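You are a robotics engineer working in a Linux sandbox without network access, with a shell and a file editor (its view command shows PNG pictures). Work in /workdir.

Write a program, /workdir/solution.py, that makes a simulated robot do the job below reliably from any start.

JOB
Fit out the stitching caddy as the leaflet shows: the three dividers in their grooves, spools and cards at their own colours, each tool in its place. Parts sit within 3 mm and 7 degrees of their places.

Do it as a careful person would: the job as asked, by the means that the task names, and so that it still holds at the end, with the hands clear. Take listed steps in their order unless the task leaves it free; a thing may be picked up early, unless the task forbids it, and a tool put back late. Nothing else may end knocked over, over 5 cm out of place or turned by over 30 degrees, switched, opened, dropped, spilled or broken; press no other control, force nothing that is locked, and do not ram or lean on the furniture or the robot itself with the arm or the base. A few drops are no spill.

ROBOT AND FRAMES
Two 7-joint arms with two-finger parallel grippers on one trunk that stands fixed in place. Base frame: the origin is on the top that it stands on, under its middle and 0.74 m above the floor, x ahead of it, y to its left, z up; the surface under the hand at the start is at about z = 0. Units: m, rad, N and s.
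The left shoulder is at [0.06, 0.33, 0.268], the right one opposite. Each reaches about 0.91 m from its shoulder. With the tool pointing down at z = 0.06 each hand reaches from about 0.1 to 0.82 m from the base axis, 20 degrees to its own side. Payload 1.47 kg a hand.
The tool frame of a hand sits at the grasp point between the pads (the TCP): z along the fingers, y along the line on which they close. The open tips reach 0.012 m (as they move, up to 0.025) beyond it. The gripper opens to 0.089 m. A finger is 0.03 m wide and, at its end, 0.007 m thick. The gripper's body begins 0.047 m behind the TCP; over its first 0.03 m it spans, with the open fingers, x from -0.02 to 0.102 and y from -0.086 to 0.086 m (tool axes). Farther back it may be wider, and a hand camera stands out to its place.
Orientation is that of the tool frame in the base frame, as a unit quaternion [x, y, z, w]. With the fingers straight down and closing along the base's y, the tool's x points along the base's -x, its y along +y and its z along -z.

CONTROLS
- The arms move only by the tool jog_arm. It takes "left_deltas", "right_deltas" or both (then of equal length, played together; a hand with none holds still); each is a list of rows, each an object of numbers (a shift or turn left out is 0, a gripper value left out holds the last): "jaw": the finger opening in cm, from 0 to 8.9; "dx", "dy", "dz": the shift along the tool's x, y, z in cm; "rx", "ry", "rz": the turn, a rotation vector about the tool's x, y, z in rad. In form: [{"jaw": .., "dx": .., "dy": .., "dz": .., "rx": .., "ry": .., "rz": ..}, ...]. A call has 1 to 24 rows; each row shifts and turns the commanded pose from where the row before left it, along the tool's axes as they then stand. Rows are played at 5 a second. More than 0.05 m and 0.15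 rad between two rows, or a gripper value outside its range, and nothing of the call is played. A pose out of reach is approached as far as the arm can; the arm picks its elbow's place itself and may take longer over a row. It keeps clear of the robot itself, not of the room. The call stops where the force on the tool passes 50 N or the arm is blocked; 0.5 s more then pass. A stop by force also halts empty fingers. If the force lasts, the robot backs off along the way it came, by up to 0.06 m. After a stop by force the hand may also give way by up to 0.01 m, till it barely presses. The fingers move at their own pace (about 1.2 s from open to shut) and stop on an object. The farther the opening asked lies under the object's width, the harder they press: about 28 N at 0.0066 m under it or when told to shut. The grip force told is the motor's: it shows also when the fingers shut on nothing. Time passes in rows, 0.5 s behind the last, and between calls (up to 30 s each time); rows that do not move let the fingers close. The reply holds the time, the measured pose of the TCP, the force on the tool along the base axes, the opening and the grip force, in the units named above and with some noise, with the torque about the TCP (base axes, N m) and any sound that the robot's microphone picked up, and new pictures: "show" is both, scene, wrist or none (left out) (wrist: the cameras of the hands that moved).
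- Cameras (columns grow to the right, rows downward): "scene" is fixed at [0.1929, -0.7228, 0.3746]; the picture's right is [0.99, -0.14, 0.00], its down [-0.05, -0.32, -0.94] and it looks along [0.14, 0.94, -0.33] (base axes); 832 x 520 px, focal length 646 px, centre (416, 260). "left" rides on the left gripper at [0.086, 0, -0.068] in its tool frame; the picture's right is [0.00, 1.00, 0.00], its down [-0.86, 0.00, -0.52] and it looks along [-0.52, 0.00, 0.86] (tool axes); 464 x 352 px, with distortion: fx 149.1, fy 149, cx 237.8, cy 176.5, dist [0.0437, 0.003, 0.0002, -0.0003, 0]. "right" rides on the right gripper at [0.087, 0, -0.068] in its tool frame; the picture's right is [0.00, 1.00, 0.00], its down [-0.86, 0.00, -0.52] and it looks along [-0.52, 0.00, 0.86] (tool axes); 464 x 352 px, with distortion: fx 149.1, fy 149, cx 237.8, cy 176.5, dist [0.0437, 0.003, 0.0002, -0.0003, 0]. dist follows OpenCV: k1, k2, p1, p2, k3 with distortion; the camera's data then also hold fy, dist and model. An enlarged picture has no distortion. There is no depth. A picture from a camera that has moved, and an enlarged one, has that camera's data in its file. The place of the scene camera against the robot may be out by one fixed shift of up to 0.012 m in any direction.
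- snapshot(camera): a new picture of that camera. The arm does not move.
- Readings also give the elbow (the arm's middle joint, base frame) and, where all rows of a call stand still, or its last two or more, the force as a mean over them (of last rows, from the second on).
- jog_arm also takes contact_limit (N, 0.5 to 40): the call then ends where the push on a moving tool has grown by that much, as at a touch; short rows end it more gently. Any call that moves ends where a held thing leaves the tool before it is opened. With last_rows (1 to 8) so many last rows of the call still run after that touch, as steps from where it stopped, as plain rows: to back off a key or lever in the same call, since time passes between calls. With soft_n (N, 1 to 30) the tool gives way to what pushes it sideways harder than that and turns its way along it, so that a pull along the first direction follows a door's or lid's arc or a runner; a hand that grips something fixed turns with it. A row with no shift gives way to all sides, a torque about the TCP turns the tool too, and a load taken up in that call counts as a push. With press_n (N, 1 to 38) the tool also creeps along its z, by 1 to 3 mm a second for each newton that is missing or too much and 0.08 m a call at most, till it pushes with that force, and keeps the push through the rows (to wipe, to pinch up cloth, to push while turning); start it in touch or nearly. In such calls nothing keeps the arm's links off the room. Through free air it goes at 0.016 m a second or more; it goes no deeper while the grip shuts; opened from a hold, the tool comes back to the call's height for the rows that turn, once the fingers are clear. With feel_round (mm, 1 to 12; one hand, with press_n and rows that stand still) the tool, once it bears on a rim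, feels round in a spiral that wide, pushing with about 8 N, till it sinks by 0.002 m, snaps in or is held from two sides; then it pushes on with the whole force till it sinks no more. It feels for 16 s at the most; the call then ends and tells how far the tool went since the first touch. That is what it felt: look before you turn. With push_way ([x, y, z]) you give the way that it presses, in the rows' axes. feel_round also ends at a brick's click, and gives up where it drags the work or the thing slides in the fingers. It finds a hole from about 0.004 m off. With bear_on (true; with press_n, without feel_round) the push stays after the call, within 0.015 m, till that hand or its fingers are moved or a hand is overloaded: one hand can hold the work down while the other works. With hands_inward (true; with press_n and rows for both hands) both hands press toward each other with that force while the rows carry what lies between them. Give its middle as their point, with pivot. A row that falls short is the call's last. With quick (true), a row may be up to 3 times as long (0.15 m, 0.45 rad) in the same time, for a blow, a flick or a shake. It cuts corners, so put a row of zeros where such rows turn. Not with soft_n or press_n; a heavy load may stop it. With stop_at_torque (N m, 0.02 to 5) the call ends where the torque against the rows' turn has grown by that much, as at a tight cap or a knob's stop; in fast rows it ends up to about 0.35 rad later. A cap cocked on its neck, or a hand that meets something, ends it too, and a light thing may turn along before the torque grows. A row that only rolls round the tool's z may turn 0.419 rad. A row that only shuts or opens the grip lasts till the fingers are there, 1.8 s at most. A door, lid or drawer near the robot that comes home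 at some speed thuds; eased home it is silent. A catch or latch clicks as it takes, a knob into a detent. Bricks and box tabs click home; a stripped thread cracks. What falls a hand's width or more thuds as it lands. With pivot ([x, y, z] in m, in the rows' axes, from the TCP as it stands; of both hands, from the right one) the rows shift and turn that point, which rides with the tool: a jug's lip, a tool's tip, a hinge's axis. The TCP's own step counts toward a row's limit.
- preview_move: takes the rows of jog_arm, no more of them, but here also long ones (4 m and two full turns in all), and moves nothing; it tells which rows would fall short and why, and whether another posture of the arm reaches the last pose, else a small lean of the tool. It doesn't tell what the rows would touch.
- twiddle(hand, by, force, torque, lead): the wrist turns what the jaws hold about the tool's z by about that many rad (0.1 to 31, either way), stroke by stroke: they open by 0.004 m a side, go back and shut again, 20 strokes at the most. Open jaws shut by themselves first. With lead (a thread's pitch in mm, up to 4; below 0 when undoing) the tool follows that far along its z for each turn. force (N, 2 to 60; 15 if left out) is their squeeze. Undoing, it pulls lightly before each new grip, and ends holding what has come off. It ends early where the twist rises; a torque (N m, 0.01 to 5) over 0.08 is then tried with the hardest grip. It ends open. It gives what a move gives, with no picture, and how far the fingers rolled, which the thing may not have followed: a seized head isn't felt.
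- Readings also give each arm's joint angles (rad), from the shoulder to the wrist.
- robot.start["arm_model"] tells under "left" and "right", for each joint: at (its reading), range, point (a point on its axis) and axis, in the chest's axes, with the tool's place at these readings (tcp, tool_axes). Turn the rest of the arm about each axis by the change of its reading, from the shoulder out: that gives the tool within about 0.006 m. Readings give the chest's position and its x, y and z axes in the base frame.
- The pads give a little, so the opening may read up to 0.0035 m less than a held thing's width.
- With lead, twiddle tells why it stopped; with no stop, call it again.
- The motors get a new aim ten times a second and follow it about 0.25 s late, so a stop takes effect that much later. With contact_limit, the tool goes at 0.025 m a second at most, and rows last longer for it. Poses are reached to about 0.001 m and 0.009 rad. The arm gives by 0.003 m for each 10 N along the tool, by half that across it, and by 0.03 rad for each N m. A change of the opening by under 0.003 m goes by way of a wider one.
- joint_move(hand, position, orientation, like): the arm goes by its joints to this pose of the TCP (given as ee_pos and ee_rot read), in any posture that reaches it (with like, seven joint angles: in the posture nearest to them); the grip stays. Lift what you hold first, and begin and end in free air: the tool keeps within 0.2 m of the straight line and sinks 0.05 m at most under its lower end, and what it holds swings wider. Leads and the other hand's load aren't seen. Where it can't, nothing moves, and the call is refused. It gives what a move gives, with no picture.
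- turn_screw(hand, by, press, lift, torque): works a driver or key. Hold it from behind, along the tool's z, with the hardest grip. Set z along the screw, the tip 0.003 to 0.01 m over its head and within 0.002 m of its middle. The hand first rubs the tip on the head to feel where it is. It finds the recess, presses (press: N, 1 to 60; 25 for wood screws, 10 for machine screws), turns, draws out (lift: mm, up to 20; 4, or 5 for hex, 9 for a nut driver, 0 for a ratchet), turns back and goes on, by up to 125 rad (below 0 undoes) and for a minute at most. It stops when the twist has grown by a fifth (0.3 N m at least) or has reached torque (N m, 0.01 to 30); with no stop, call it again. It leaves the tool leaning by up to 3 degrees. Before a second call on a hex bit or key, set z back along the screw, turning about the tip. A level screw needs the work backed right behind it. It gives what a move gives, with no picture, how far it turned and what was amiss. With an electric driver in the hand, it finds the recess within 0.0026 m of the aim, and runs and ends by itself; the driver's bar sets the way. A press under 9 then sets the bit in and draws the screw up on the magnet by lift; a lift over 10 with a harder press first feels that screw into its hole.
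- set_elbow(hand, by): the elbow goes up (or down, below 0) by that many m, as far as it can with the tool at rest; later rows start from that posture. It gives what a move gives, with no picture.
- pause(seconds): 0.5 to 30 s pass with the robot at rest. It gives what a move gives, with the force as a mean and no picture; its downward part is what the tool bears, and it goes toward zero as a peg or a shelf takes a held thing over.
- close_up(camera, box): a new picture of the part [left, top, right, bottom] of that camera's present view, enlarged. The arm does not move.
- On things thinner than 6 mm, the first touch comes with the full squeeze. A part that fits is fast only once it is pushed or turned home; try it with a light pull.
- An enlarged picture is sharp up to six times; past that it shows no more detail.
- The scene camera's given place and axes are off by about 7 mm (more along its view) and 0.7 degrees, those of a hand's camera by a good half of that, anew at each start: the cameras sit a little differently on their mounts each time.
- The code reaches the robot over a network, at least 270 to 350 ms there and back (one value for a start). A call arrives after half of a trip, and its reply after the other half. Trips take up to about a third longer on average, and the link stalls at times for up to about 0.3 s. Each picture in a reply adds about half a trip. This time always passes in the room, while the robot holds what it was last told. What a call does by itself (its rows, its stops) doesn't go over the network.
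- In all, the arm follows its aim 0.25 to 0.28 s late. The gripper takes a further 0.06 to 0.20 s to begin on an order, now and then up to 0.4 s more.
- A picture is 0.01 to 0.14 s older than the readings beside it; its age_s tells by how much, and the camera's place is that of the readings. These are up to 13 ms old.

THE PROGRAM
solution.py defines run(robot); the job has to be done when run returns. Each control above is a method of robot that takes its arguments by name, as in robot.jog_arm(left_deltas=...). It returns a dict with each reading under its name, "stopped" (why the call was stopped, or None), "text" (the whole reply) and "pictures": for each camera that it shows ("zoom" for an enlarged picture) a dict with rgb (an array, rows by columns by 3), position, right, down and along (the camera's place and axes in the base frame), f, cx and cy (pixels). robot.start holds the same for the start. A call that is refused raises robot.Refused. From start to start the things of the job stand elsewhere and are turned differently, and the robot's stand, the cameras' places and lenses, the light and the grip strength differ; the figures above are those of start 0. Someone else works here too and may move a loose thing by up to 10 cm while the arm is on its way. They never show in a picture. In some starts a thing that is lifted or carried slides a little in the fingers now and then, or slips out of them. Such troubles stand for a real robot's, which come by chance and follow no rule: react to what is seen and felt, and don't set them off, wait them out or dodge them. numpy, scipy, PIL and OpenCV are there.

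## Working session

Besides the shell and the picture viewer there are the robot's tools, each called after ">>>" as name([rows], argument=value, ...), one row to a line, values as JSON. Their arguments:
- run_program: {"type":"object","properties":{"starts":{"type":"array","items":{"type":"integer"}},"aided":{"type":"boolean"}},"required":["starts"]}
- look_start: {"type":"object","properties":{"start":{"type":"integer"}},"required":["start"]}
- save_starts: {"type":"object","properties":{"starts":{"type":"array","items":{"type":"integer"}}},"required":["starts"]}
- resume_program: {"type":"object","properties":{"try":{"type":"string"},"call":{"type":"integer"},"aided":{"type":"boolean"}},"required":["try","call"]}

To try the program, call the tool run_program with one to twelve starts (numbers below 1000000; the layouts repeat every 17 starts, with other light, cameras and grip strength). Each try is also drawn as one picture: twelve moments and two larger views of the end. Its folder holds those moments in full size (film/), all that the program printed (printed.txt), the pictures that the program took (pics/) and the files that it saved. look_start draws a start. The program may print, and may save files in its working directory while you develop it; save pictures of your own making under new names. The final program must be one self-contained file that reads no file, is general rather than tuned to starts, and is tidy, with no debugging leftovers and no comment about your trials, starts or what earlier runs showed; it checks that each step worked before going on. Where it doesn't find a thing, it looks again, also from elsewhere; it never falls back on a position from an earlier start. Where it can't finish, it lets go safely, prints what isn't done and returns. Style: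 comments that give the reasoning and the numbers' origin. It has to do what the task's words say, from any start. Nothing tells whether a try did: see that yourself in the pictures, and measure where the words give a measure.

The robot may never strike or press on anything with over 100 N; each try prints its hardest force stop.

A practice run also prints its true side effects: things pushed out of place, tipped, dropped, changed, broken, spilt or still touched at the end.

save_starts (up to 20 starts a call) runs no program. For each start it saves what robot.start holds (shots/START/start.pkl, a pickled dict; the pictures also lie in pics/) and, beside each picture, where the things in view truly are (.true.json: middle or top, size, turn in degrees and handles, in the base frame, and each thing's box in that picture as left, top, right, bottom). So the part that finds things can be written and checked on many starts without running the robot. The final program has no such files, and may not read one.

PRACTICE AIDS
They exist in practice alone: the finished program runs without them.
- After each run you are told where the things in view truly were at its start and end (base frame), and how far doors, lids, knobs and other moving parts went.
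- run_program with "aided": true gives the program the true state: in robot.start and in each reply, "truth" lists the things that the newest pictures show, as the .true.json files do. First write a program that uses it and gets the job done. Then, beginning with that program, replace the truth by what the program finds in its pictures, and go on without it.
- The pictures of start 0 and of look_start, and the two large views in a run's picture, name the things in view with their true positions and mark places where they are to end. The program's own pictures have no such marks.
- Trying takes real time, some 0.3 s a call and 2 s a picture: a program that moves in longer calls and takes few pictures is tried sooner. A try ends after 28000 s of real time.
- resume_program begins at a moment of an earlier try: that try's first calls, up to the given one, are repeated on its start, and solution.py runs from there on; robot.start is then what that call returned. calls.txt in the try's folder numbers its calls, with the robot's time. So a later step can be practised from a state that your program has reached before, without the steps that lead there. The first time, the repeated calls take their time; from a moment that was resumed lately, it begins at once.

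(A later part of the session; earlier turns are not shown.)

```bash
cd /workdir; cat src/50_search.py src/60_hand.py
```

```text
# ---------------------------------------------------------------------------
# Finding a thing by its colours: many poses are tried at once.
# ---------------------------------------------------------------------------

GOOD_FIT = 0.78       # of a thing in its true pose some 0.9 of the edges fit, in a false one under 0.6


def table_tone(views):
    """The tone of the pale blue table: the commonest one near where it usually lies."""
    tones = np.vstack([view.tone[::6, ::6].reshape(-1, 3) for view in views])
    tones = tones[(np.hypot(tones[:, 0] + 0.09, tones[:, 1] - 0.04) < 0.13) & (tones[:, 2] > 4.6)]
    crowd = cKDTree(tones[::8, :2]).query_ball_point(tones[::40, :2], 0.015, return_length=True)
    near = np.linalg.norm(tones[:, :2] - tones[::40][crowd.argmax(), :2], axis=1) < 0.02
    return np.median(tones[near], 0)


def colour_score(views, shape, poses, doubt=0.3):
    """For each pose, from 0 to 1: how far the shape's colours are where it would be, and
    are not just outside it. doubt is how many blank views count against all of them."""
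    total, weight = np.zeros(len(poses)), np.full(len(poses), doubt)
    for view in views:
        to_camera = (inverse(view.pose) @ poses).astype(np.float32)
        centres = to_camera[:, :3, :3] @ shape.middle + to_camera[:, :3, 3]
        margin = shape.size / 2 * view.focal / np.maximum(centres[:, 2:], 0.05)
        near = (np.abs(view.pixels(centres)[0] - view.size / 2) < view.size / 2 + margin).all(1)
        if not near.any():
            continue
        axes, origins = to_camera[near, :3, :3], to_camera[near, None, :3, 3]
        sight = np.einsum("nij,ni->nj", axes, -unit(centres[near]))

        def sample(points, weights, colour):
            pixels, inside = view.pixels(points.astype(np.float32) @ axes.transpose(0, 2, 1) + origins)
            column, row = np.where(inside[..., None], pixels + 0.5, 0).astype(int).transpose(2, 0, 1)
            seen = weights * inside * view.clear[row, column]
            return np.array([(seen * view.likeness(colour)[row, column]).sum(1) / 255, seen.sum(1), weights.sum(1)])

        on = off = 0
        for colour, (points, normals, halo, ways) in shape.swatches.items():
            on = on + sample(points, np.maximum(sight @ normals.T, 0), colour)
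            off = off + sample(halo, np.abs(sight @ ways.T) < 0.35, colour)
        share = on[1] / (on[2] + 1e-6)
        total[near] += share * (on[0] / (on[1] + 1e-6) - (off[0] + 0.1) / (off[1] + 1))
        weight[near] += share
    return total / weight


def jostle(shape, start, spread, count, chance):
    """Poses strewn round a start. spread: shifts along the shape's axes, turns about its middle."""
    steps = chance.normal(size=(count, 6)) * spread
    moves = np.tile(np.eye(4), (count, 1, 1))
    moves[:, :3, :3] = turn(steps[:, 3:])
    moves[:, :3, 3] = shape.middle + steps[:, :3] - moves[:, :3, :3] @ shape.middle
    return start @ moves


def polish(views, shape, start, spread, chance):
    """The pose near a start at which the colours fit best."""
    for k in range(4):
        poses = jostle(shape, start, np.multiply(spread, 0.55 ** k), 40 * np.count_nonzero(spread), chance)
        poses[0] = start
        start = poses[colour_score(views, shape, poses, doubt=0.05).argmax()]
    return start


def on_table(thing, where, shift):
    """The doubts of a thing that rests on the table in this pose: it can only slide and turn."""
    up = np.abs(where[2, :3])
    still_round = np.array([1, 1, thing.period > 0])
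    return np.concatenate([(1 - up) * shift, up * still_round * 2 * shift / thing.shape.size])


def lock_on(views, thing, doubt, others=(), tries=4):
    """Fit a thing's edges from its present pose; where few of them fit, try again from other
    poses near by. Returns the share of edges that fit."""
    chance = np.random.default_rng(0)
    start, best = thing.pose, (-1.0, thing.pose)
    first_reach = min(max(doubt[:3]) / MM, 5.0, thing.shape.size / MM / 10)
    for k in range(tries):
        if k:
            guess = jostle(thing.shape, start, np.multiply(doubt, 0.5 * (k > 1)), 1, chance)[0]
            thing.pose = polish(views, thing.shape, guess, doubt, chance)
        share = fit(views, [thing], {thing: doubt}, np.geomspace(max(first_reach, 1), 0.7, 6), others)
        best = max(best, (share, thing.pose), key=lambda entry: entry[0])
        if share > GOOD_FIT:
            break
        thing.pose = start
    share, thing.pose = best
    return share


def search(views, thing, rests, allowed, others=()):
    """The likeliest poses of a thing that lies in one of these ways, as (merit, pose), best first.
    Each patch of its key colour is tried at every turn; then its edges have to fit as well."""
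    shape, chance, found = thing.shape, np.random.default_rng(0), []
    cell = max(shape.size / 25, 0.004)
    for rest in rests:
        period = thing.period if rest[2, 2] > 0.9 else 2 * math.pi
        count = max(1, round(period / min(0.35, 0.025 / shape.size)))
        turned = np.array([upright(0, 0, period * k / count) @ rest for k in range(count)])
        keys = turned[:, :3, :3] @ shape.swatches[thing.key][0].mean(0) + turned[:, :3, 3]
        spots = []
        for view in views:
            rows, columns = np.nonzero((view.likeness(thing.key)[::3, ::3] > 150) & (view.clear[::3, ::3] > 0))
            rays, eye = view.rays(np.column_stack([columns, rows]) * 3.0), view.pose[:3, 3]
            rays = rays[rays[:, 2] < -0.3]
            spots.append(eye + rays * (keys[0, 2] - eye[2]) / rays[:, 2:])
        spots = np.unique(np.round(np.vstack(spots)[:, :2] / cell), axis=0) * cell
        spots = spots[allowed(spots)]
        if not len(spots):
            continue
        poses = np.tile(turned, (len(spots), 1, 1, 1))
        poses[..., :2, 3] += spots[:, None] - keys[:, :2]
        poses = poses.reshape(-1, 4, 4)
        scores = np.concatenate([colour_score(views, shape, poses[k:k + 3000]) for k in range(0, len(poses), 3000)])
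        middles = poses[:, :3, :3] @ shape.middle + poses[:, :3, 3]
        for _ in range(4):
            best = scores.argmax()
            if scores[best] < 0.1:
                break
            scores[np.linalg.norm(middles - middles[best], axis=1) < min(shape.size / 2, 0.03)] = 0
            doubt = on_table(thing, rest, cell)
            trial = Body(shape, polish(views, shape, poses[best], doubt, chance))
            near = [view for view in views if view.project(carry(trial.pose, shape.corners))[1].any()]
            share = lock_on(near, trial, doubt, others, tries=1)
            found.append((share * colour_score(views, shape, trial.pose[None])[0], trial.pose))
    return sorted(found, key=lambda entry: -entry[0])


# ---------------------------------------------------------------------------
# An arm with its gripper and camera.
# ---------------------------------------------------------------------------

class Setback(Exception):
    """A step did not come out as it should."""


DOWN = np.diag([1.0, -1.0, -1.0])


def pointing_down(position, heading, lean=0.0):
    """A tool pose. heading is the side that the camera is on; a lean above 0 raises the camera."""
    return pose(position, turn(UP * heading) @ DOWN @ turn([0, lean, 0]))


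def heading_of(tool):
    _, _, z, w = Rotation.from_matrix(tool[:3, :3] @ DOWN).as_quat()
    return 2 * math.atan2(z, w)


def shifted(where, shift):
    return pose(shift) @ where


def at_height(tool, height):
    return shifted(tool, UP * max(height - tool[2, 3], 0))


def between(a, b, share):
    return pose(a[:3, 3] + share * (b[:3, 3] - a[:3, 3]), a[:3, :3] @ turn(share * rotation_of(inverse(a) @ b)))


def gap(a, b):
    """The distance and the angle between two poses."""
    return np.linalg.norm(a[:3, 3] - b[:3, 3]), np.linalg.norm(rotation_of(inverse(a) @ b))


class Hand:
    def __init__(self, robot, side):
        self.robot, self.side = robot, side
        self.sign = 1 if side == "left" else -1
        self.shoulder = np.array([0.06, 0.33 * self.sign])
        self.lens = robot.start["pictures"][side]
        self.camera = Body(where=np.eye(4))    # how the camera sits off its told place
        self.reading = robot.start
        self.trim = np.eye(4)                  # from the tool's reading to its pose by the camera's place
        self.aim = self.tool_reading           # the commanded pose, from which the next row counts
        self.parked = False
        self.part = self.in_hand = None        # what it holds, and that part's pose in the tool frame

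    # -- readings

    def read(self, name):
        return self.reading[f"{self.side}_{name}"]

    @property
    def tool_reading(self):
        return pose(self.read("ee_pos"), Rotation.from_quat(self.read("ee_rot")).as_matrix())

    @property
    def tool(self):
        return self.tool_reading @ self.trim

    def note(self, reply, aim):
        """The arm rests within half a millimetre of its commanded pose. After a stop, or where
        it fell short, the pose that it has reached is the commanded one."""
        self.reading, self.parked = reply, False
        shift, angle = gap(aim, self.tool_reading)
        self.aim = self.tool_reading if reply["stopped"] or shift > 0.002 or angle > 0.02 else aim
        if self.part:
            self.part.pose = self.tool @ self.in_hand

    # -- ways

    def polar(self, tool):
        """Bearing and distance from the shoulder, and the heading against that bearing. The last
        wrist joint follows that heading and cannot pass half a turn."""
        offset = tool[:2, 3] - self.shoulder
        bearing = math.atan2(offset[1], offset[0])
        return np.array([bearing, np.linalg.norm(offset), wrap(heading_of(tool) - bearing)])

    def route(self, start, end):
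        """Poses from start to end round the shoulder, so that the arm need not fold or unwind."""
        a, b = self.polar(start), self.polar(end)
        unturned = [upright(0, 0, -heading_of(tool)) @ tool for tool in (start, end)]
        count = min(5, 1 + int(max(abs(b[0] - a[0]) / 0.35, abs(b[2] - a[2]) / 1.2)))
        poses = []
        for share in np.arange(1, count + 1) / count:
            bearing, distance, heading = a + share * (b - a)
            step = upright(0, 0, bearing + heading) @ between(*unturned, share)
            step[:2, 3] = self.shoulder + distance * np.array([math.cos(bearing), math.sin(bearing)])
            poses.append(step)
        return poses

    def strain(self, tool):
        """How awkward a tool pose is for this arm. The wrist, 0.25 m behind the TCP, can be
        from 0.17 to 0.71 m from the shoulder's axis."""
        _, distance, heading = self.polar(tool @ pose((0, 0, -0.25)))
        if not 0.165 < distance < 0.715 or abs(heading) > 2.8:
            return math.inf
        return (max(0.26 - distance, 0) / 0.1) ** 2 + (max(distance - 0.55, 0) / 0.12) ** 2 + (heading / 2.4) ** 4

    def steps(self, poses, step, turn_step):
        """The way through these tool poses in short steps, as the readings will tell them."""
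        steps = [self.aim]
        for target in poses:
            start, target = steps[-1], target @ inverse(self.trim)
            count = math.ceil(max(*np.divide(gap(start, target), (step, turn_step)), 1e-3))
            steps += [between(start, target, (k + 1) / count) for k in range(count)]
        return steps[1:]

    def rows(self, steps, **extra):
        changes = [inverse(a) @ b for a, b in zip([self.aim] + steps, steps)]
        numbers = [map(float, [*(change[:3, 3] * 100), *rotation_of(change)]) for change in changes]
        return {f"{self.side}_deltas": [dict(zip(("dx", "dy", "dz", "rx", "ry", "rz"), row), **extra)
                                        for row in numbers]}

    def reaches(self, poses):
        try:
            reply = self.robot.preview_move(**self.rows(self.steps(poses, 2.0, 3.0)))
        except self.robot.Refused:
            return False
        return "fall short" not in reply["text"]

    # -- moves

    def jog(self, steps, **options):
        self.note(self.robot.jog_arm(**self.rows(steps), **options), steps[-1])
        return not self.reading["stopped"]

    def move(self, *poses, touch=None):
        """Go through these poses; False if the move was stopped. With touch (N), slowly and by feel."""
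        if touch:
            steps, options = self.steps(poses, 0.003, 0.03), {"contact_limit": touch}
        else:
            steps, options = self.steps(poses, *((0.02, 0.09) if self.part else (0.04, 0.14))), {}
        return all(self.jog(steps[k:k + 24], **options) for k in range(0, len(steps), 24))

    def swing(self, tool):
        """Go by the joints, high over the table, into the plain posture with the elbow up."""
        bearing, _, heading = self.polar(tool)
        target = tool @ inverse(self.trim)
        try:
            self.note(self.robot.joint_move(
                hand=self.side, position=target[:3, 3].tolist(),
                orientation=Rotation.from_matrix(target[:3, :3]).as_quat().tolist(),
                like=[float(-self.sign * bearing), -0.3, 0.0, 2.2, 0.0, 1.1, float(self.sign * heading)]), target)
        except self.robot.Refused:
            return False
        return not self.reading["stopped"]

    def rise(self, height):
        if self.tool[2, 3] < height - 0.002:
            self.move(shifted(self.tool, UP * (height - self.tool[2, 3])))

    def station(self, bearing, distance, height):
        spot = self.shoulder + distance * np.array([math.cos(bearing), math.sin(bearing)])
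        return pointing_down((*spot, height), bearing)

    def park(self):
        if not self.parked:
            self.rise(0.22)
            self.parked = self.swing(self.station(self.sign * 0.95, 0.33, 0.33))

    def set_jaw(self, opening):
        jaw = float(np.clip(opening, 0, WIDE_OPEN) * 100)
        self.note(self.robot.jog_arm(**self.rows([self.aim], jaw=jaw)), self.aim)

    # -- pictures

    def zoom(self, box):
        picture = self.robot.close_up(camera=self.side, box=[int(round(b)) for b in box])["pictures"]["zoom"]
        view = View(picture, self.camera)
        tool = view.told @ inverse(CAMERA_SEAT)
        view.fingers = Body(gripper_shape(round(self.read("opening") / MM), False), tool)
        self.trim = inverse(self.tool_reading) @ tool
        if self.part:
            self.part.pose = tool @ self.in_hand
        return view

    def look(self, points):
        """An enlarged picture that takes in these points, as far as the camera sees them."""
        lens = self.lens
        size = np.array(lens["rgb"].shape[1::-1])
        local = carry(inverse(self.tool @ CAMERA_SEAT @ self.camera.pose), points)
        flat = local[:, :2] / np.maximum(local[:, 2:], 0.02)
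        square = (flat ** 2).sum(1, keepdims=True)
        pixels = flat * (1 + lens["dist"][0] * square + lens["dist"][1] * square ** 2) * lens["f"]
        pixels = np.clip(pixels + (lens["cx"], lens["cy"]), 0, size)
        # Past six times an enlargement shows no more.
        half = size / 2 * np.clip((np.ptp(pixels, axis=0) / size).max(), 1 / 6, 0.8)
        middle = np.clip((pixels.min(0) + pixels.max(0)) / 2, half, size - half)
        return self.zoom([*(middle - half), *(middle + half)])

    def look_all_round(self):
        """Four pictures that cover the view down to the palm."""
        return [self.zoom([x, y, x + 200, y + 152]) for x in (38, 238) for y in (0, 140)]


def box_round(centre, half):
    return centre + np.array(list(itertools.product(SIDES, repeat=3))) * half
```

```bash
cd /workdir; cat src/70_scene.py src/80_job.py
```

```text
# ---------------------------------------------------------------------------
# What is where, and where there is room for a hand.
# ---------------------------------------------------------------------------

# Where the hands look down from, as (hand, x, y, heading): from the front first, and if
# something is still missing, from the other side and farther out.
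SURVEYS = [
    [("right", 0.39, -0.25, 0), ("left", 0.39, 0.25, 0), ("left", 0.39, 0.5, 0), ("right", 0.39, 0.0, 0)],
    [("left", 0.3, 0.68, 2.6), ("right", 0.3, -0.1, 2.6), ("right", 0.3, -0.68, -2.6), ("left", 0.3, 0.1, -2.6)],
    [("left", 0.3, 0.62, 0.3), ("right", 0.3, 0.05, 0.6), ("right", 0.3, -0.5, -0.3), ("left", 0.3, 0.1, -0.6)],
]
SURVEY_HEIGHT = 0.31
UPRIGHT = [np.eye(4)]


class Scene:
    def __init__(self, robot):
        self.hands = {side: Hand(robot, side) for side in ("left", "right")}
        self.caddy = Thing("caddy", caddy_shape(), "purple", 2 * math.pi)
        self.divider_rack = Thing("divider rack", rack_shape(321, 68, 8.8, "birch"), "birch", math.pi)
        self.card_rack = Thing("card rack", rack_shape(124, 72, 10, "pine"), "pine", math.pi)
        # The post between the arms: its foot and bracket, and the pole above them.
        self.post = Thing("post", Shape().box((-65, 58), (-46, 46), (0, 125), "black")
                          .box((-40, 0), (-20, 20), (125, 450), "black"), None, 0)
        self.post.pose, self.post.lost = np.eye(4), False
        self.parts = parts_in_order()
        self.views = []
        self.surveys = itertools.cycle(SURVEYS)

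    def known(self, *but):
        things = [self.caddy, self.divider_rack, self.card_rack, self.post, *self.parts]
        return [thing for thing in things if not thing.lost and thing not in but]

    def other(self, hand):
        return self.hands["right" if hand.side == "left" else "left"]

    def update_seated(self):
        for part in self.parts:
            if part.seated:
                part.pose = self.caddy.pose @ part.seat

    # -- the first look

    def survey(self):
        views = []
        for hand in self.hands.values():
            hand.rise(0.25)
            hand.set_jaw(WIDE_OPEN)
        for side, x, y, heading in next(self.surveys):
            if self.hands[side].swing(pointing_down((x, y, SURVEY_HEIGHT), heading)):
                views += self.hands[side].look_all_round()
        self.views += views
        return views

    def within_reach(self, spots):
        near_caddy = self.caddy.pose is None or np.linalg.norm(spots - self.caddy.pose[:2, 3], axis=1) < 0.55
        return (spots[:, 0] > -0.04) & (spots[:, 0] < 0.66) & near_caddy

    def locate(self, thing, views, least, rests=UPRIGHT, allowed=None):
        """Take the likeliest pose of a thing, if it has at least this merit."""
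        found = search(views, thing, rests, allowed or self.within_reach, self.known(thing, self.post))
        if found and found[0][0] > least:
            thing.pose, thing.lost = found[0][1], False
        return not thing.lost

    def find_again(self, thing, hand):
        """Look for a thing round where it was last seen, and then all over the table."""
        if thing.pose is not None:
            last = thing.middle
            tool = pointing_down((*last[:2], 0.2), heading_of(hand.tool))
            hand.move(at_height(hand.tool, 0.2), tool)
            if self.locate(thing, hand.look_all_round(), 0.15,
                           allowed=lambda spots: np.linalg.norm(spots - last[:2], axis=1) < 0.16):
                return
        raise Setback("it is nowhere to be seen")

    def take_stock(self):
        """Find the caddy, set the cameras right on it, and find all else."""
        for _ in SURVEYS:
            self.survey()
            for hand in self.hands.values():
                own = [view for view in self.views if view.camera is hand.camera]
                hand.camera.table = table_tone(own or self.views)
            if self.locate(self.caddy, self.views, 0.06):
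                break
        else:
            raise Setback("the caddy is nowhere to be seen")
        for hand in sorted(self.hands.values(), key=lambda hand: hand.polar(self.caddy.pose)[1]):
            self.calibrate(hand)
        self.locate(self.card_rack, self.views, 0.3)
        if self.locate(self.divider_rack, self.views, 0.3):
            self.locate_dividers()
        for part in self.parts:
            if part.key != "oak":
                self.locate(part, self.views, 0.12)
        for view in self.views:
            view.open_sight = self.open_sight(view)

    def locate_dividers(self):
        """Oak on birch shows no colour difference to speak of, so the dividers are looked for in
        the rack's slots: two short ones along one side, the long one along the other."""
        rack = self.divider_rack
        dividers = [part for part in self.parts if part.key == "oak"]
        views = [view for view in self.views if view.project(rack.cloud)[1].any()]
        trials = []
        for way_round in (0, math.pi):
            for part, slot in zip(dividers, ((-0.083, -0.023), (0.083, -0.023), (0, 0.023))):
                part.pose = rack.pose @ upright(0, 0, way_round) @ upright(*slot)
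            share = fit(views, dividers, {part: on_table(part, part.pose, MM) for part in dividers}, (1.5, 1), [rack])
            trials.append((share, [part.pose for part in dividers]))
        for part, where in zip(dividers, max(trials, key=lambda trial: trial[0])[1]):
            part.pose, part.lost = where, False

    def calibrate(self, hand):
        """Find how a camera sits on its mount: the caddy has to stand in one and the same place
        from whichever side the hand looks at it."""
        caddy = self.caddy
        self.other(hand).park()
        bearing = hand.polar(caddy.pose)[0]
        hand.swing(hand.station(bearing, 0.35, SURVEY_HEIGHT))
        views, seen = [], []
        for side, height in ((-1.2, 0.18), (0, 0.2), (1.2, 0.18), (0.6, 0.3), (-0.6, 0.3)):
            if len(views) >= 3:
                break
            tool = pointing_down((*caddy.pose[:2, 3], height), bearing + side) @ pose((-0.025, 0, 0))
            offset = tool[:2, 3] - hand.shoulder
            tool[:2, 3] = hand.shoulder + unit(offset) * np.clip(np.linalg.norm(offset), 0.23, 0.58)
            way = hand.route(hand.tool, tool)
            if hand.reaches(way) and hand.move(*way):
                view = hand.look(carry(caddy.pose, caddy.shape.corners))
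                trial = Body(caddy.shape, caddy.pose)
                if lock_on([view], trial, (0.007, 0.007, 0.007, 0.012, 0.012, 0.03), tries=12) > GOOD_FIT:
                    views.append(view)
                    seen.append(inverse(view.pose) @ trial.pose)

        def misfit(x):
            corners = carry(caddy.pose @ upright(*x[6:]), caddy.shape.corners[:8])
            gaps = [carry(view.told @ nudge(x[:6]) @ where, caddy.shape.corners[:8]) - corners
                    for view, where in zip(views, seen)]
            return np.concatenate([np.ravel(gaps), 0.03 * x])

        x = least_squares(misfit, np.zeros(9)).x
        hand.camera.pose, caddy.pose = nudge(x[:6]), caddy.pose @ upright(*x[6:])
        # Views from one spot cannot tell a turn of the camera from one of the caddy; the survey's can.
        views += [view for view in self.views if view.camera is hand.camera and view.project(caddy.middle)[1]]
        doubts = {caddy: on_table(caddy, caddy.pose, 0.003), hand.camera: [0.005] * 3 + [0.01] * 3}
        return fit(views, [caddy], doubts, (3, 2, 1.5, 1, 1, 0.7))

    # -- room

    def open_sight(self, view):
        """The pixels through which the sight runs on to the bare table or to a known thing."""
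        mask = (view.likeness("table") > 90).astype(np.uint8)
        for thing in self.known(self.post):
            pixels = view.project(carry(thing.pose, thing.shape.corners))[0]
            cv2.fillConvexPoly(mask, cv2.convexHull(pixels.round().astype(np.int32)), 1)
        return cv2.morphologyEx(mask, cv2.MORPH_CLOSE, np.ones((7, 7), np.uint8)) & view.clear

    def unseen(self, points):
        """Which points no survey picture shows to be in free air: the leaflets and the things
        of other jobs may be there."""
        result = np.ones(points.shape[:-1], bool)
        for view in self.views:
            pixels, inside = view.project(points)
            column, row = np.moveaxis(np.where(inside[..., None], pixels, 0).astype(int), -1, 0)
            result &= ~(inside & (view.open_sight[row, column] > 0))
        return result

    def crowding(self, tools, opening, part, where):
        """For each tool pose round a part that stands at where: 0 with room to spare, more where
        it is tight, and infinity where the hand would touch something."""
        gripper = gripper_shape(round(opening / MM))
        cloud = np.vstack([thing.cloud for thing in self.known(part)])
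        cloud = cloud[np.linalg.norm(cloud[:, :2] - where[:2, 3], axis=1) < 0.25]
        own = carry(where, part.shape.cloud)
        costs = []
        for tool in tools:
            corners = carry(tool, gripper.corners)
            lowest = corners[:, 2].min()
            near = np.vstack([cloud[cloud[:, 2] > lowest - 0.008], [9, 9, 9]])
            room = gripper.distance(carry(inverse(tool), near)).min()
            if min(room, lowest, gripper.distance(carry(inverse(tool), own)).min()) < 1.5 * MM:
                costs.append(math.inf)
            else:
                costs.append(4 * max(1 - room / 0.008, 0) ** 2)
        probes = gripper.corners[gripper.corners[:, 2] > -0.12]
        return costs + 0.25 * self.unseen(np.array([carry(tool, probes) for tool in tools])).sum(1)

    def height_to_pass(self, points, *but):
        """How high the known things stand under these points."""
        cloud = np.vstack([thing.cloud for thing in self.known(self.post, *but)])
        under = cKDTree(points[:, :2]).query(cloud[:, :2], distance_upper_bound=0.018)[0] < 1
        return cloud[under, 2].max(initial=0.0)


# ---------------------------------------------------------------------------
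# The job: part by part, take it, carry it over, set it in, and check it.
# ---------------------------------------------------------------------------

BITE = 0.008          # the pads reach this far past the point at which they hold
JAW_TO_TAKE = 0.011   # opening beyond a part's width on the way down
JAW_TO_LEAVE = 0.007  # and when letting go in the caddy
TRAVEL = 0.135        # with the TCP this high the fingertips pass 25 mm over the fitted caddy
HOVER = 0.003         # a part is lined up with its foot this far over its holder

Plan = collections.namedtuple("Plan", "cost hand grip pick place")


def spins(part):
    """The turns about its own axis that leave a part as it is."""
    count = 2 if part.period else 24
    return [upright(0, 0, 2 * math.pi * k / count) for k in range(count)]


def grip_on(part, lean):
    """The tool's pose in the part's frame."""
    return pointing_down(UP * part.hold, 0, lean) @ pose((0, 0, BITE - tip_depth(part.width)))


class Job:
    def __init__(self, robot):
        self.scene = Scene(robot)
        self.chance = np.random.default_rng(0)

    # -- planning

    def plans(self, part, lean):
        scene = self.scene
        grip, seat = grip_on(part, lean), scene.caddy.pose @ part.seat
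        ends = []
        for where, gap in ((part.pose, JAW_TO_TAKE), (seat, JAW_TO_LEAVE)):
            tools = [where @ spin @ grip for spin in spins(part)]
            ends.append(list(zip(scene.crowding(tools, part.width + gap, part, where), tools)))
        result = []
        for hand in scene.hands.values():
            picks, places = (sorted(((cost + hand.strain(tool), tool) for cost, tool in end), key=lambda e: e[0])
                             for end in ends)
            for (pick_cost, pick), (place_cost, place) in itertools.product(picks[:6], places[:4]):
                turning = abs(hand.polar(pick)[2] - hand.polar(place)[2])
                cost = pick_cost + place_cost + 0.1 * turning + 4 * abs(lean)
                if cost < math.inf:
                    result.append(Plan(cost, hand, grip, pick, place))
        return result

    def get_ready(self, hand, towards):
        self.scene.other(hand).park()
        hand.rise(0.2)
        hand.swing(hand.station(np.clip(hand.polar(towards)[0], -1.3, 1.3), 0.36, 0.24))

    def choose(self, part):
        """The easiest way to move the part that the arm can really go."""
        plans = sorted((plan for lean in (0, -0.3, 0.3, -0.55, 0.55) for plan in self.plans(part, lean)),
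                       key=lambda plan: plan.cost)
        for hand in dict.fromkeys(plan.hand for plan in plans):
            self.get_ready(hand, part.pose)
            refused = set()
            for plan in plans:
                if plan.hand is not hand or id(plan.pick) in refused or id(plan.place) in refused:
                    continue
                over_pick, over_place = at_height(plan.pick, TRAVEL + 0.02), at_height(plan.place, TRAVEL + 0.02)
                way = hand.route(hand.tool, over_pick) + [plan.pick]
                if not hand.reaches(way):
                    refused.add(id(plan.pick))
                elif not hand.reaches(way + [over_pick] + hand.route(over_pick, over_place) + [plan.place]):
                    refused.add(id(plan.place))
                else:
                    return plan
        raise Setback("no hand can take it there")

    # -- taking

    def pick(self, part, plan):
        hand, scene = plan.hand, self.scene
        grip = inverse(part.pose) @ plan.pick
        hand.set_jaw(part.width + JAW_TO_TAKE)
        over = at_height(plan.pick, TRAVEL)
        # A hand's camera lies in the plane of a flat part that it takes, so it looks from aside first.
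        aside = min((over @ pose((0, s * 0.05, 0)) for s in SIDES), key=hand.strain)
        hand.move(*hand.route(hand.tool, aside))
        views = [hand.look(box_round(part.middle, np.ptp(part.cloud, axis=0) / 2 + 0.015))]
        self.confirm(part, views)
        top = part.cloud[:, 2].max()
        hand.move(at_height(part.pose @ grip, TRAVEL),
                  shifted(part.pose @ grip, UP * (top - part.hold + BITE + 0.012)))
        views.append(hand.look(box_round(part.middle, np.ptp(part.cloud, axis=0) / 2 + 0.01)))
        self.confirm(part, views)
        target = part.pose @ grip
        if not hand.move(at_height(target, hand.tool[2, 3]), target, touch=3):
            hand.rise(TRAVEL)
            raise Setback("the fingers met something on the way down")
        hand.set_jaw(part.width - 0.008)
        if not -0.005 < hand.read("opening") - part.width < 0.002:
            hand.set_jaw(part.width + JAW_TO_TAKE)
            hand.rise(TRAVEL)
            raise Setback("the fingers did not close on it")
        # The pads centre and square the part; along them it stays as it stood.
        offset = inverse(hand.tool) @ part.pose @ grip
        hand.in_hand = nudge([offset[0, 3], 0, offset[2, 3], 0, rotation_of(offset)[1], 0]) @ inverse(grip)
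        hand.part = part

    def confirm(self, part, views):
        share = lock_on(views, part, on_table(part, part.pose, 0.003), self.scene.known(part))
        if share < 0.65:
            part.lost = True
            raise Setback("it is not where it was")

    # -- carrying

    def carry_over(self, hand, place):
        part = hand.part
        way = [hand.tool] + hand.route(hand.tool, place)
        swept = np.vstack([carry(between(a, b, share) @ hand.in_hand, part.shape.cloud[::5])
                           for a, b in zip(way, way[1:]) for share in np.linspace(0, 1, 20)])
        hang = hand.tool[2, 3] - part.cloud[:, 2].min()
        height = self.scene.height_to_pass(swept, part) + 0.012 + hang
        self.carefully(hand, shifted(hand.tool, UP * 0.014), touch=12)
        self.carefully(hand, at_height(hand.tool, height))
        self.carefully(hand, *hand.route(hand.tool, at_height(place, height)))

    def carefully(self, hand, *poses, touch=None):
        if not hand.move(*poses, touch=touch):
            raise Setback("stopped while carrying: " + hand.reading["stopped"])

    # -- setting in

    def sight(self, hand, doubt):
        """See the held part and the caddy in the same pictures, so that the camera's errors cancel."""
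        part, scene = hand.part, self.scene
        seat = scene.caddy.pose @ part.seat
        views = [hand.look(np.vstack([part.cloud, carry(seat, part.shape.cloud), box_round(seat[:3, 3], (0.04, 0.04, 0))]))]
        if part.shape.size > 0.1:
            for end in SIDES:
                views.append(hand.look(box_round(carry(part.pose, [end * part.shape.size / 2, 0, 0.008]), 0.02)))
        caddy_share = lock_on(views, scene.caddy, on_table(scene.caddy, scene.caddy.pose, doubt),
                              scene.known(scene.caddy))
        scene.update_seated()
        slide = np.array([1, 0.5, 1, 10, 20, 10 * (part.period > 0)]) * MM
        part_share = lock_on(views, part, slide, scene.known(part))
        if part_share < GOOD_FIT:
            part_share = lock_on(views, part, slide * (5, 1, 5, 1, 6, 1), scene.known(part), tries=12)
        hand.in_hand = inverse(hand.tool) @ part.pose
        if caddy_share < 0.6:
            scene.caddy.lost = True
            raise Setback("the caddy is not where it was")
        if part_share < 0.5:
            raise Setback("it is not in the fingers as it was")

    def goal(self, hand, lift, lean=(0, 0)):
        """The tool pose that puts the held part this far over its seat, with the least turn."""
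        part = hand.part
        seat = self.scene.caddy.pose @ part.seat
        spin = yaw_of(inverse(seat) @ part.pose)
        if part.period:
            spin = round(spin / part.period) * part.period
        return seat @ upright(0, 0, spin, lift) @ nudge([0, 0, 0, *lean, 0]) @ inverse(hand.in_hand)

    def miss(self, hand):
        """How far the held part's foot is off its seat: along, across (at the worse end), and up."""
        part = hand.part
        off = inverse(self.scene.caddy.pose @ part.seat) @ part.pose
        skew = abs(off[1, 0]) * part.shape.corners[:, 0].max() if part.period else 0
        return off[:3, 3] + (0, math.copysign(skew, off[1, 3]), 0)

    def line_up(self, hand):
        """The arm comes to rest up to half a millimetre off its aim, which is all the play that
        there is. Each slight lean about the part's foot brings it to rest anew."""
        part = hand.part
        for k in range(12):
            if np.linalg.norm(self.miss(hand)[:2] / part.play) < 0.5 + 0.04 * k:
                break
            lean = self.chance.uniform(-0.012, 0.012, 2) * (not part.period or (1, 0.3)) * (k > 0)
            self.carefully(hand, self.goal(hand, part.entry + HOVER, lean), touch=4)

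    def set_in(self, hand):
        part = hand.part
        self.sight(hand, 0.003)
        for attempt in range(6):
            hover = self.goal(hand, part.entry + HOVER)
            self.carefully(hand, at_height(hover, hand.tool[2, 3]), hover, touch=4)
            self.sight(hand, 0.001)
            self.line_up(hand)
            hand.move(shifted(hand.tool, -UP * (self.miss(hand)[2] + 0.002)), touch=4)
            if self.miss(hand)[2] > 0.004 and attempt >= 1:
                hand.jog([hand.aim] * 2, press_n=6, feel_round=2)
                hand.aim = hand.tool_reading
            if self.miss(hand)[2] < 0.004:
                return
            self.carefully(hand, shifted(hand.tool, UP * (part.entry + HOVER - self.miss(hand)[2])))
        raise Setback("it does not go in")

    def let_go(self, hand):
        part, hand.part = hand.part, None
        hand.set_jaw(part.width + JAW_TO_LEAVE)
        hand.move(shifted(hand.tool, UP * (part.cloud[:, 2].max() - part.pose[2, 3] - part.hold + BITE + 0.01)), touch=4)
        hand.rise(TRAVEL)

    def check(self, hand, part):
        scene = self.scene
        view = hand.look(np.vstack([part.cloud, box_round(part.pose[:3, 3], (0.04, 0.04, 0))]))
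        lock_on([view], scene.caddy, on_table(scene.caddy, scene.caddy.pose, 0.001), scene.known(scene.caddy))
        part.seated = True
        scene.update_seated()
        share = lock_on([view], part, [MM, MM, MM, 0.03, 0.03, 0.01 * (part.period > 0)], scene.known(part))
        off = inverse(scene.caddy.pose @ part.seat) @ part.pose
        print(f"{part.name}: in place, {np.linalg.norm(off[:3, 3]) / MM:.1f} mm and "
              f"{math.degrees(np.linalg.norm(rotation_of(off))):.1f} degrees off, fit {share:.2f}")

    def fit_in(self, part):
        scene = self.scene
        hand = scene.hands["left"]
        for attempt in range(4):
            try:
                for thing in (scene.caddy, part):
                    if thing.lost:
                        scene.find_again(thing, hand)
                plan = self.choose(part)
                hand = plan.hand
                self.pick(part, plan)
                self.carry_over(hand, plan.place)
                self.set_in(hand)
                self.let_go(hand)
                self.check(hand, part)
                return
            except Setback as setback:
                print(f"{part.name}: {setback}")
                if hand.part:
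                    hand.look_all_round()
                    hand.part, part.lost = None, True
                    hand.set_jaw(part.width + JAW_TO_TAKE)
                    hand.rise(0.2)
                    hand.look_all_round()
                    return

    def run(self):
        self.scene.take_stock()
        for part in self.scene.parts:
            self.fit_in(part)
        for hand in self.scene.hands.values():
            hand.park()


def run(robot):
    try:
        Job(robot).run()
    except Setback as setback:
        print("not done:", setback)
```

```bash
cd /workdir; cat dev/hooks.py dev/lib.py dev/build.sh dev/sumlog.py dev/ov.py dev/replay.py dev/t_held.py dev/t_plan.py; ls runs | tail -20
```

```text
# ======================= development hooks (not part of the program) =======================
import pickle as _pk, time as _time, traceback as _tb, os as _os, builtins as _bi
_LOG=open('log.txt','w'); _REC=[]; _N=[0]; _T0=_time.process_time()
def _log(*a): _LOG.write(f'[{len(_REC)}] '+' '.join(str(x) for x in a)+'\n'); _LOG.flush()
def print(*a,**k): _log('PRINT',*a); (_bi.print(*a,**k) if not _QUIET or 'in place' not in str(a[0]) else None)
_QUIET=True
def _r(x,n=1,k=1000): return np.round(np.asarray(x,float)*k,n).tolist()
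def _p(P): return f'{_r(P[:3,3])} rot {_r(np.degrees(rotation_of(P)),1,1)}'
class _Rec:
    def __init__(s,robot): s._r=robot; s.start=robot.start; s.Refused=robot.Refused
    def __getattr__(s,name):
        def call(**kw):
            try: r=getattr(s._r,name)(**kw)
            except s.Refused as e: _REC.append((name,kw,('refused',str(e)))); _log(name,'REFUSED',str(e)[:200]); raise
            c={k:v for k,v in r.items() if k not in('pictures','arm_model')}
            c['pictures']={k:{**p,'rgb':cv2.imencode('.png',np.asarray(p['rgb']))[1]} for k,p in (r.get('pictures') or {}).items()}
            _REC.append((name,kw,c))
            if name in('jog_arm','joint_move'):
                h=kw.get('hand') or ('left' if 'left_deltas' in kw else 'right')
                _log(name[:3],h[0],len(kw.get(h+'_deltas',[])),{k:v for k,v in kw.items() if k in('contact_limit','press_n','soft_n','feel_round')} or '','t',r['clock'],_r(r[h+'_ee_pos']),'F',r[h+'_wrist_force'],'o',_r(r[h+'_opening']),r[h+'_gripper_force'],'q7',r[h+'_joint angles'][6],('STOP '+r['stopped'][:(40 if 'as much as was asked' in r['stopped'] else 300)]) if r['stopped'] else '',('SOUND '+str(r['sound'])) if r.get('sound') else '')
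                if 'feel_round' in kw or (r['stopped'] and 'as much as was asked' not in r['stopped']): _log('   TEXT',[l for l in r['text'].split('\n') if not l.startswith(('left','right','chest','clock'))])
            elif name=='preview_move' and 'fall short' in r['text']: _log('preview',r['text'][:230].replace('\n',' '))
            return r
        return call
def _overlay(v,bodies,others,text):
    im=cv2.resize(v.rgb,None,fx=1.5,fy=1.5,interpolation=cv2.INTER_CUBIC)
    for b in bodies:
        P,_,sh=b.shape.all_edges(carry(inverse(b.pose),v.pose[:3,3])); P=carry(b.pose,P[sh]); px,ins=v.project(P)
        k=np.flatnonzero(ins); k=k[~v.hidden(P[k],{*bodies,*others})]
        for u in px[k]: cv2.circle(im,tuple(np.round(((u+0.5)*1.5-0.5)*8).astype(int)),7,(0,255,255),-1,cv2.LINE_AA,3)
    cv2.putText(im,text,(4,16),0,0.55,(255,0,0),2); return im
_FITS=[]; _STATES=[]; _JOB=[]
_vinit=View.__init__
def _vi(s,*a,**k): _vinit(s,*a,**k); s.idx=len(_REC)-1
View.__init__=_vi
def _vd(v): return dict(idx=v.idx,cam=v.camera.pose.copy(),table=getattr(v.camera,'table',None),tool=v.fingers.pose,opening=float(np.abs(v.fingers.shape.corners[:8,1]).min()*2000))
def _state(sc): return dict(n=len(_REC),things=[(t.name,None if t.pose is None else t.pose.copy(),t.lost,getattr(t,'seated',None)) for t in [sc.caddy,sc.divider_rack,sc.card_rack,*sc.parts]],cams={k:(h.camera.pose.copy(),getattr(h.camera,'table',None),h.trim) for k,h in sc.hands.items()},views=[_vd(v) for v in sc.views])
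_lock=lock_on
def lock_on(views,thing,doubt,others=(),tries=4,**kw):
    P=thing.pose.copy(); q=_lock(views,thing,doubt,others,tries,**kw)
    if tries>1:
        name=getattr(thing,'name','trial'); _N[0]+=1
        _log(f'  fit#{_N[0]}',name,f'q={q:.2f}',f'col={colour_score(views,thing.shape,thing.pose[None],0.05)[0]:.2f}','moved',_p(inverse(P)@thing.pose))
        _FITS.append(dict(n=_N[0],name=name,q=q,start=P,pose=thing.pose.copy(),doubt=doubt,views=[_vd(v) for v in views],others=[(getattr(o,'name',''),o.pose.copy()) for o in others]))
        _os.makedirs('ov',exist_ok=True); cv2.imwrite(f'ov/{_N[0]:03d}.jpg',_overlay(views[-1],[thing],others,f'{_N[0]} {name} {q:.2f}')[:,:,::-1])
    return q
_search=search
def search(views,thing,*a,**k):
    r=_search(views,thing,*a,**k); _log('  search',thing.name,len(views),[(round(float(m),2),_r(p[:3,3],0),round(float(p[2,2]),1)) for m,p in r[:4]]); return r
def _wrap(cls,name,after=None,before=None):
    f=getattr(cls,name)
    def g(self,*a,**k):
        if before: before(self,*a,**k)
        r=f(self,*a,**k)
        if after: after(self,r,*a,**k)
        return r
    setattr(cls,name,g)
_wrap(Scene,'calibrate',lambda s,r,h:_log('CAL',h.side,r,_p(h.camera.pose),'caddy',_p(s.caddy.pose)))
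_wrap(Job,'choose',lambda s,r,p,*a:_log('PLAN',p.name,r.hand.side,round(r.cost,2),'pick',_r(r.pick[:3,3],0),_r(r.hand.polar(r.pick),2,1),'place',_r(r.place[:3,3],0),_r(r.hand.polar(r.place),2,1),'z',_r(r.pick[:3,2],2,1),_r(r.place[:3,2],2,1)),before=lambda s,p,*a:_STATES.append((p.name,_state(s.scene))) or _log('=====',p.name,'cpu',round(_time.process_time()-_T0)))
_wrap(Job,'sight',lambda s,r,h,*a:_log('  miss',_r(s.miss(h),2),'in hand',_p(h.in_hand@pose(axes=DOWN))))
_wrap(Job,'line_up',lambda s,r,h,*a:_log('  lined',_r(s.miss(h),2)))
_run=run
def run(robot):
    try: _run(_Rec(robot))
    except Exception: _log(_tb.format_exc()); _bi.print(_tb.format_exc()[-900:])
    finally:
        st={k:v for k,v in robot.start.items()}
        _pk.dump((st,_REC),open('rec.pkl','wb')); _pk.dump((_FITS,_STATES),open('fits.pkl','wb')); _log('END cpu',round(_time.process_time()-_T0))
import pickle,glob,json,sys,re,time,os
for f in sorted(glob.glob('/workdir/src/*.py')): exec(compile(open(f).read(),f,'exec'))
from mont import mont
def draw(v,bodies,others=(),scale=2,col=(0,255,255),im=None):
    if im is None: im=cv2.resize(v.rgb,None,fx=scale,fy=scale,interpolation=cv2.INTER_CUBIC)
    for b in bodies:
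        P,_,sh=b.shape.all_edges(carry(inverse(b.pose),v.pose[:3,3])); P=carry(b.pose,P[sh]); px,ins=v.project(P)
        k=np.flatnonzero(ins); k=k[~v.hidden(P[k],{*bodies,*others})]
        for u in px[k]: cv2.circle(im,tuple(np.round(((u+0.5)*scale-0.5)*8).astype(int)),6,col,-1,cv2.LINE_AA,3)
    return im
class Run:
    """Recorded run: views and states."""
    def __init__(s,name):
        s.start,s.rec=pickle.load(open(f'/workdir/runs/{name}/rec.pkl','rb')); s.fits,s.states=pickle.load(open(f'/workdir/runs/{name}/fits.pkl','rb')); s.name=name
    def view(s,d,cam=None):
        p=s.rec[d['idx']][2]['pictures']['zoom']; p={**p,'rgb':cv2.imdecode(p['rgb'],1)}
        if cam is None: cam=Body(where=d['cam']); cam.table=d['table']
        v=View(p,cam); v.fingers=Body(gripper_shape(round(d['opening']),False),d['tool']); v.idx=d['idx']; return v
    def view_at(s,i,state=-1):
        side=s.rec[i][1]['camera']; cp,tb,_=s.states[state][1]['cams'][side]
        r=next(s.rec[k][2] for k in range(i,-1,-1) if isinstance(s.rec[k][2],dict) and side+'_opening' in s.rec[k][2])
        v=s.view(dict(idx=i,cam=cp,table=tb,opening=r[side+'_opening']*1000,tool=np.eye(4))); v.fingers.pose=v.told@inverse(CAMERA_SEAT); return v
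    def job(s,k):
        class R: start=s.start; Refused=ValueError
        job=Job(R()); sc=job.scene; st=s.states[k][1]
        for t,(n,p,lost,seated) in zip([sc.caddy,sc.divider_rack,sc.card_rack,*sc.parts],st['things']): t.pose,t.lost=p,lost; t.seated=seated
        for side,h in sc.hands.items(): h.camera.pose,h.camera.table,h.trim=st['cams'][side]
        sc.views=[s.view(d,sc.hands[s.rec[d['idx']][1]['camera']].camera) for d in st['views']]
        s0=s.states[0][1]; keep=[(t,t.pose,t.lost) for t in sc.parts]
        for t,(n,p,lost,_) in zip(sc.parts,s0['things'][3:]): t.pose,t.lost=p,lost
        for v in sc.views: v.open_sight=sc.open_sight(v)
        for t,p,l in keep: t.pose,t.lost=p,l
        return job
#!/bin/bash
cd /workdir
if [ "$1" = final ]; then cat src/*.py > solution.py; else cat src/*.py dev/hooks.py > solution.py; fi
python3 -m pyflakes solution.py 2>/dev/null; python3 -m py_compile solution.py && wc -l solution.py; rm -rf __pycache__
import sys,re,glob
# one line a part: fits (q), entries, prints
for d in sys.argv[1:]:
  for f in sorted(glob.glob(f'runs/{d}*/log.txt')):
    print('##',f.split('/')[1]); line=''
    for l in open(f):
        n=l[:l.find(']')+1]
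        if '=====' in l: 
            if line: print(line)
            line=n+' '.join(l.split()[2:-2])+':'
        elif 'PLAN' in l: line+=' '+re.search(r'(left|right) [\d.]+',l).group(0)
        elif 'fit#' in l and line:
            m=re.search(r'fit#(\d+) (.*) q=([-\d.]+)',l); line+=(' c' if m[2]=='caddy' else ' #'+m[1]+':')+m[3][-2:]
        elif 'lined' in l: line+=' L'+re.search(r'lined \[([^,]*, [^,]*)',l)[1].replace(' ','')
        elif 'STOP' in l: line+=' S('+re.search(r', ([-\d.]+)\] F',l)[1]+')'
        elif 'feel_round' in l: line+=' FEEL'
        elif 'PRINT' in l: line+=' >'+l.split('PRINT')[1].split(':',1)[-1].strip()[:48]
        elif 'END' in l or 'Error' in l: line+=' '+l.strip()
    print(line)
import sys,cv2,glob
from mont import mont
d=sys.argv[1]; ids=[]
for a in sys.argv[2].split(','):
    ids+=list(range(int(a.split('-')[0]),int(a.split('-')[-1])+1))
ims=[cv2.imread(f'runs/{d}/ov/{i:03d}.jpg') for i in ids]; ims=[i[:,:,::-1] for i in ims if i is not None]
cols=int(sys.argv[3]) if len(sys.argv)>3 else 3
mont(ims,cols,'dev/a.png',min(1,1800/cols/696))
# replays a recorded run against the present solution.py (offline), writing hooks' files to /tmp/replay/<run>
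import sys,os,pickle,cv2,shutil
run=sys.argv[1]; st,rec=pickle.load(open(f'/workdir/runs/{run}/rec.pkl','rb'))
src=open(sys.argv[2] if len(sys.argv)>2 else '/workdir/solution.py').read()
os.makedirs(f'/tmp/replay/{run}',exist_ok=True); os.chdir(f'/tmp/replay/{run}')
class R:
    class Refused(Exception): pass
    start=st; i=0
    def __getattr__(s,name):
        def call(**kw):
            n,_,r=rec[R.i]; R.i+=1
            assert n==name,(R.i,n,name)
            if isinstance(r,tuple): raise R.Refused(r[1])
            return {**r,'pictures':{k:{**p,'rgb':cv2.imdecode(p['rgb'],1)} for k,p in r['pictures'].items()}}
        return call
g={'__name__':'sol'}; exec(compile(src,'solution.py','exec'),g); g['run'](R())
shutil.copy('fits.pkl',f'/workdir/runs/{run}/fits.pkl')
from lib import *
np.set_printoptions(linewidth=200,precision=1,suppress=True)
kind=sys.argv[1]; rng=np.random.default_rng(1); ims=[]
shapes={p.name:p.shape for p in parts_in_order()}; shapes['caddy']=caddy_shape()
for name in sys.argv[2].split(','):
    r=Run(name); seen=set(); cnt=0
    for f in r.fits:
        key=f['views'][-1]['idx']
        if kind in f['name'] and f['pose'][2,3]>0.02 and key not in seen and not np.allclose(f['doubt'][3],0.03):
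            seen.add(key); cnt+=1
            if cnt>int(sys.argv[3]): break
            vs=[r.view(d) for d in f['views']]; sh=shapes[f['name']]; oth=[Body(shapes[n],p) for n,p in f['others'] if n=='caddy']
            doubt=np.array([3,.7,3,15,50,10*('div' in kind or 'card' in kind)])*MM; res=[]; t=time.time()
            for k in range(40):
                b=Body(sh,jostle(sh,f['start'],doubt*k/30,1,rng)[0]); q=fit(vs,[b],{b:doubt},np.geomspace(3,.7,6),oth)
                h=inverse(vs[0].fingers.pose)@b.pose; res.append((q,h,b.pose))
            res.sort(key=lambda e:-e[0])
            print(name[-1],f['n'],f"{time.time()-t:.1f}s",' | '.join(f"{q:.2f} {h[0,3]*1e3:.1f} {h[2,3]*1e3:.1f} {np.degrees(math.asin(h[0,2])):.1f}" for q,h,_ in [res[i] for i in (0,1,3,10,20)]))
            b.pose=res[0][2]; ims+=[draw(v,[b],oth)[:,280:650] for v in vs[-2:]]
mont(ims[:20],10,'dev/a.png',0.5)
from lib import *
r=Run(sys.argv[1]); k=[i for i,(n,_) in enumerate(r.states) if n==sys.argv[2]][0]; job=r.job(k); sc=job.scene
part=[p for p in sc.parts if p.name==sys.argv[2]][0]; print(part.pose[:3,3],part.lost)
np.set_printoptions(linewidth=200,precision=1,suppress=True)
for lean in (0,-.3,.3,-.55,.55):
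    grip=grip_on(part,lean)
    for where,g in ((part.pose,JAW_TO_TAKE),(sc.caddy.pose@part.seat,JAW_TO_LEAVE)):
        tools=[where@s@grip for s in spins(part)]
        print(lean,np.array(sc.crowding(tools,part.width+g,part,where)))
        if where is part.pose: print('     ',*[np.array([h.strain(t) for t in tools]) for h in sc.hands.values()])
        gr=gripper_shape(round((part.width+g)/MM)); 
        if part.period: print('   own',gr.distance(carry(inverse(tools[0])@where,part.shape.cloud)).min()*1000)
005_start0
006_start0
007_start7
008_start1
008_start4
008_start6
008_start9
009_start12
009_start14
009_start15
009_start2
009_start3
009_start5
010_start0
011_start0
012_start0
012_start1
012_start2
012_start3
013_start0
```

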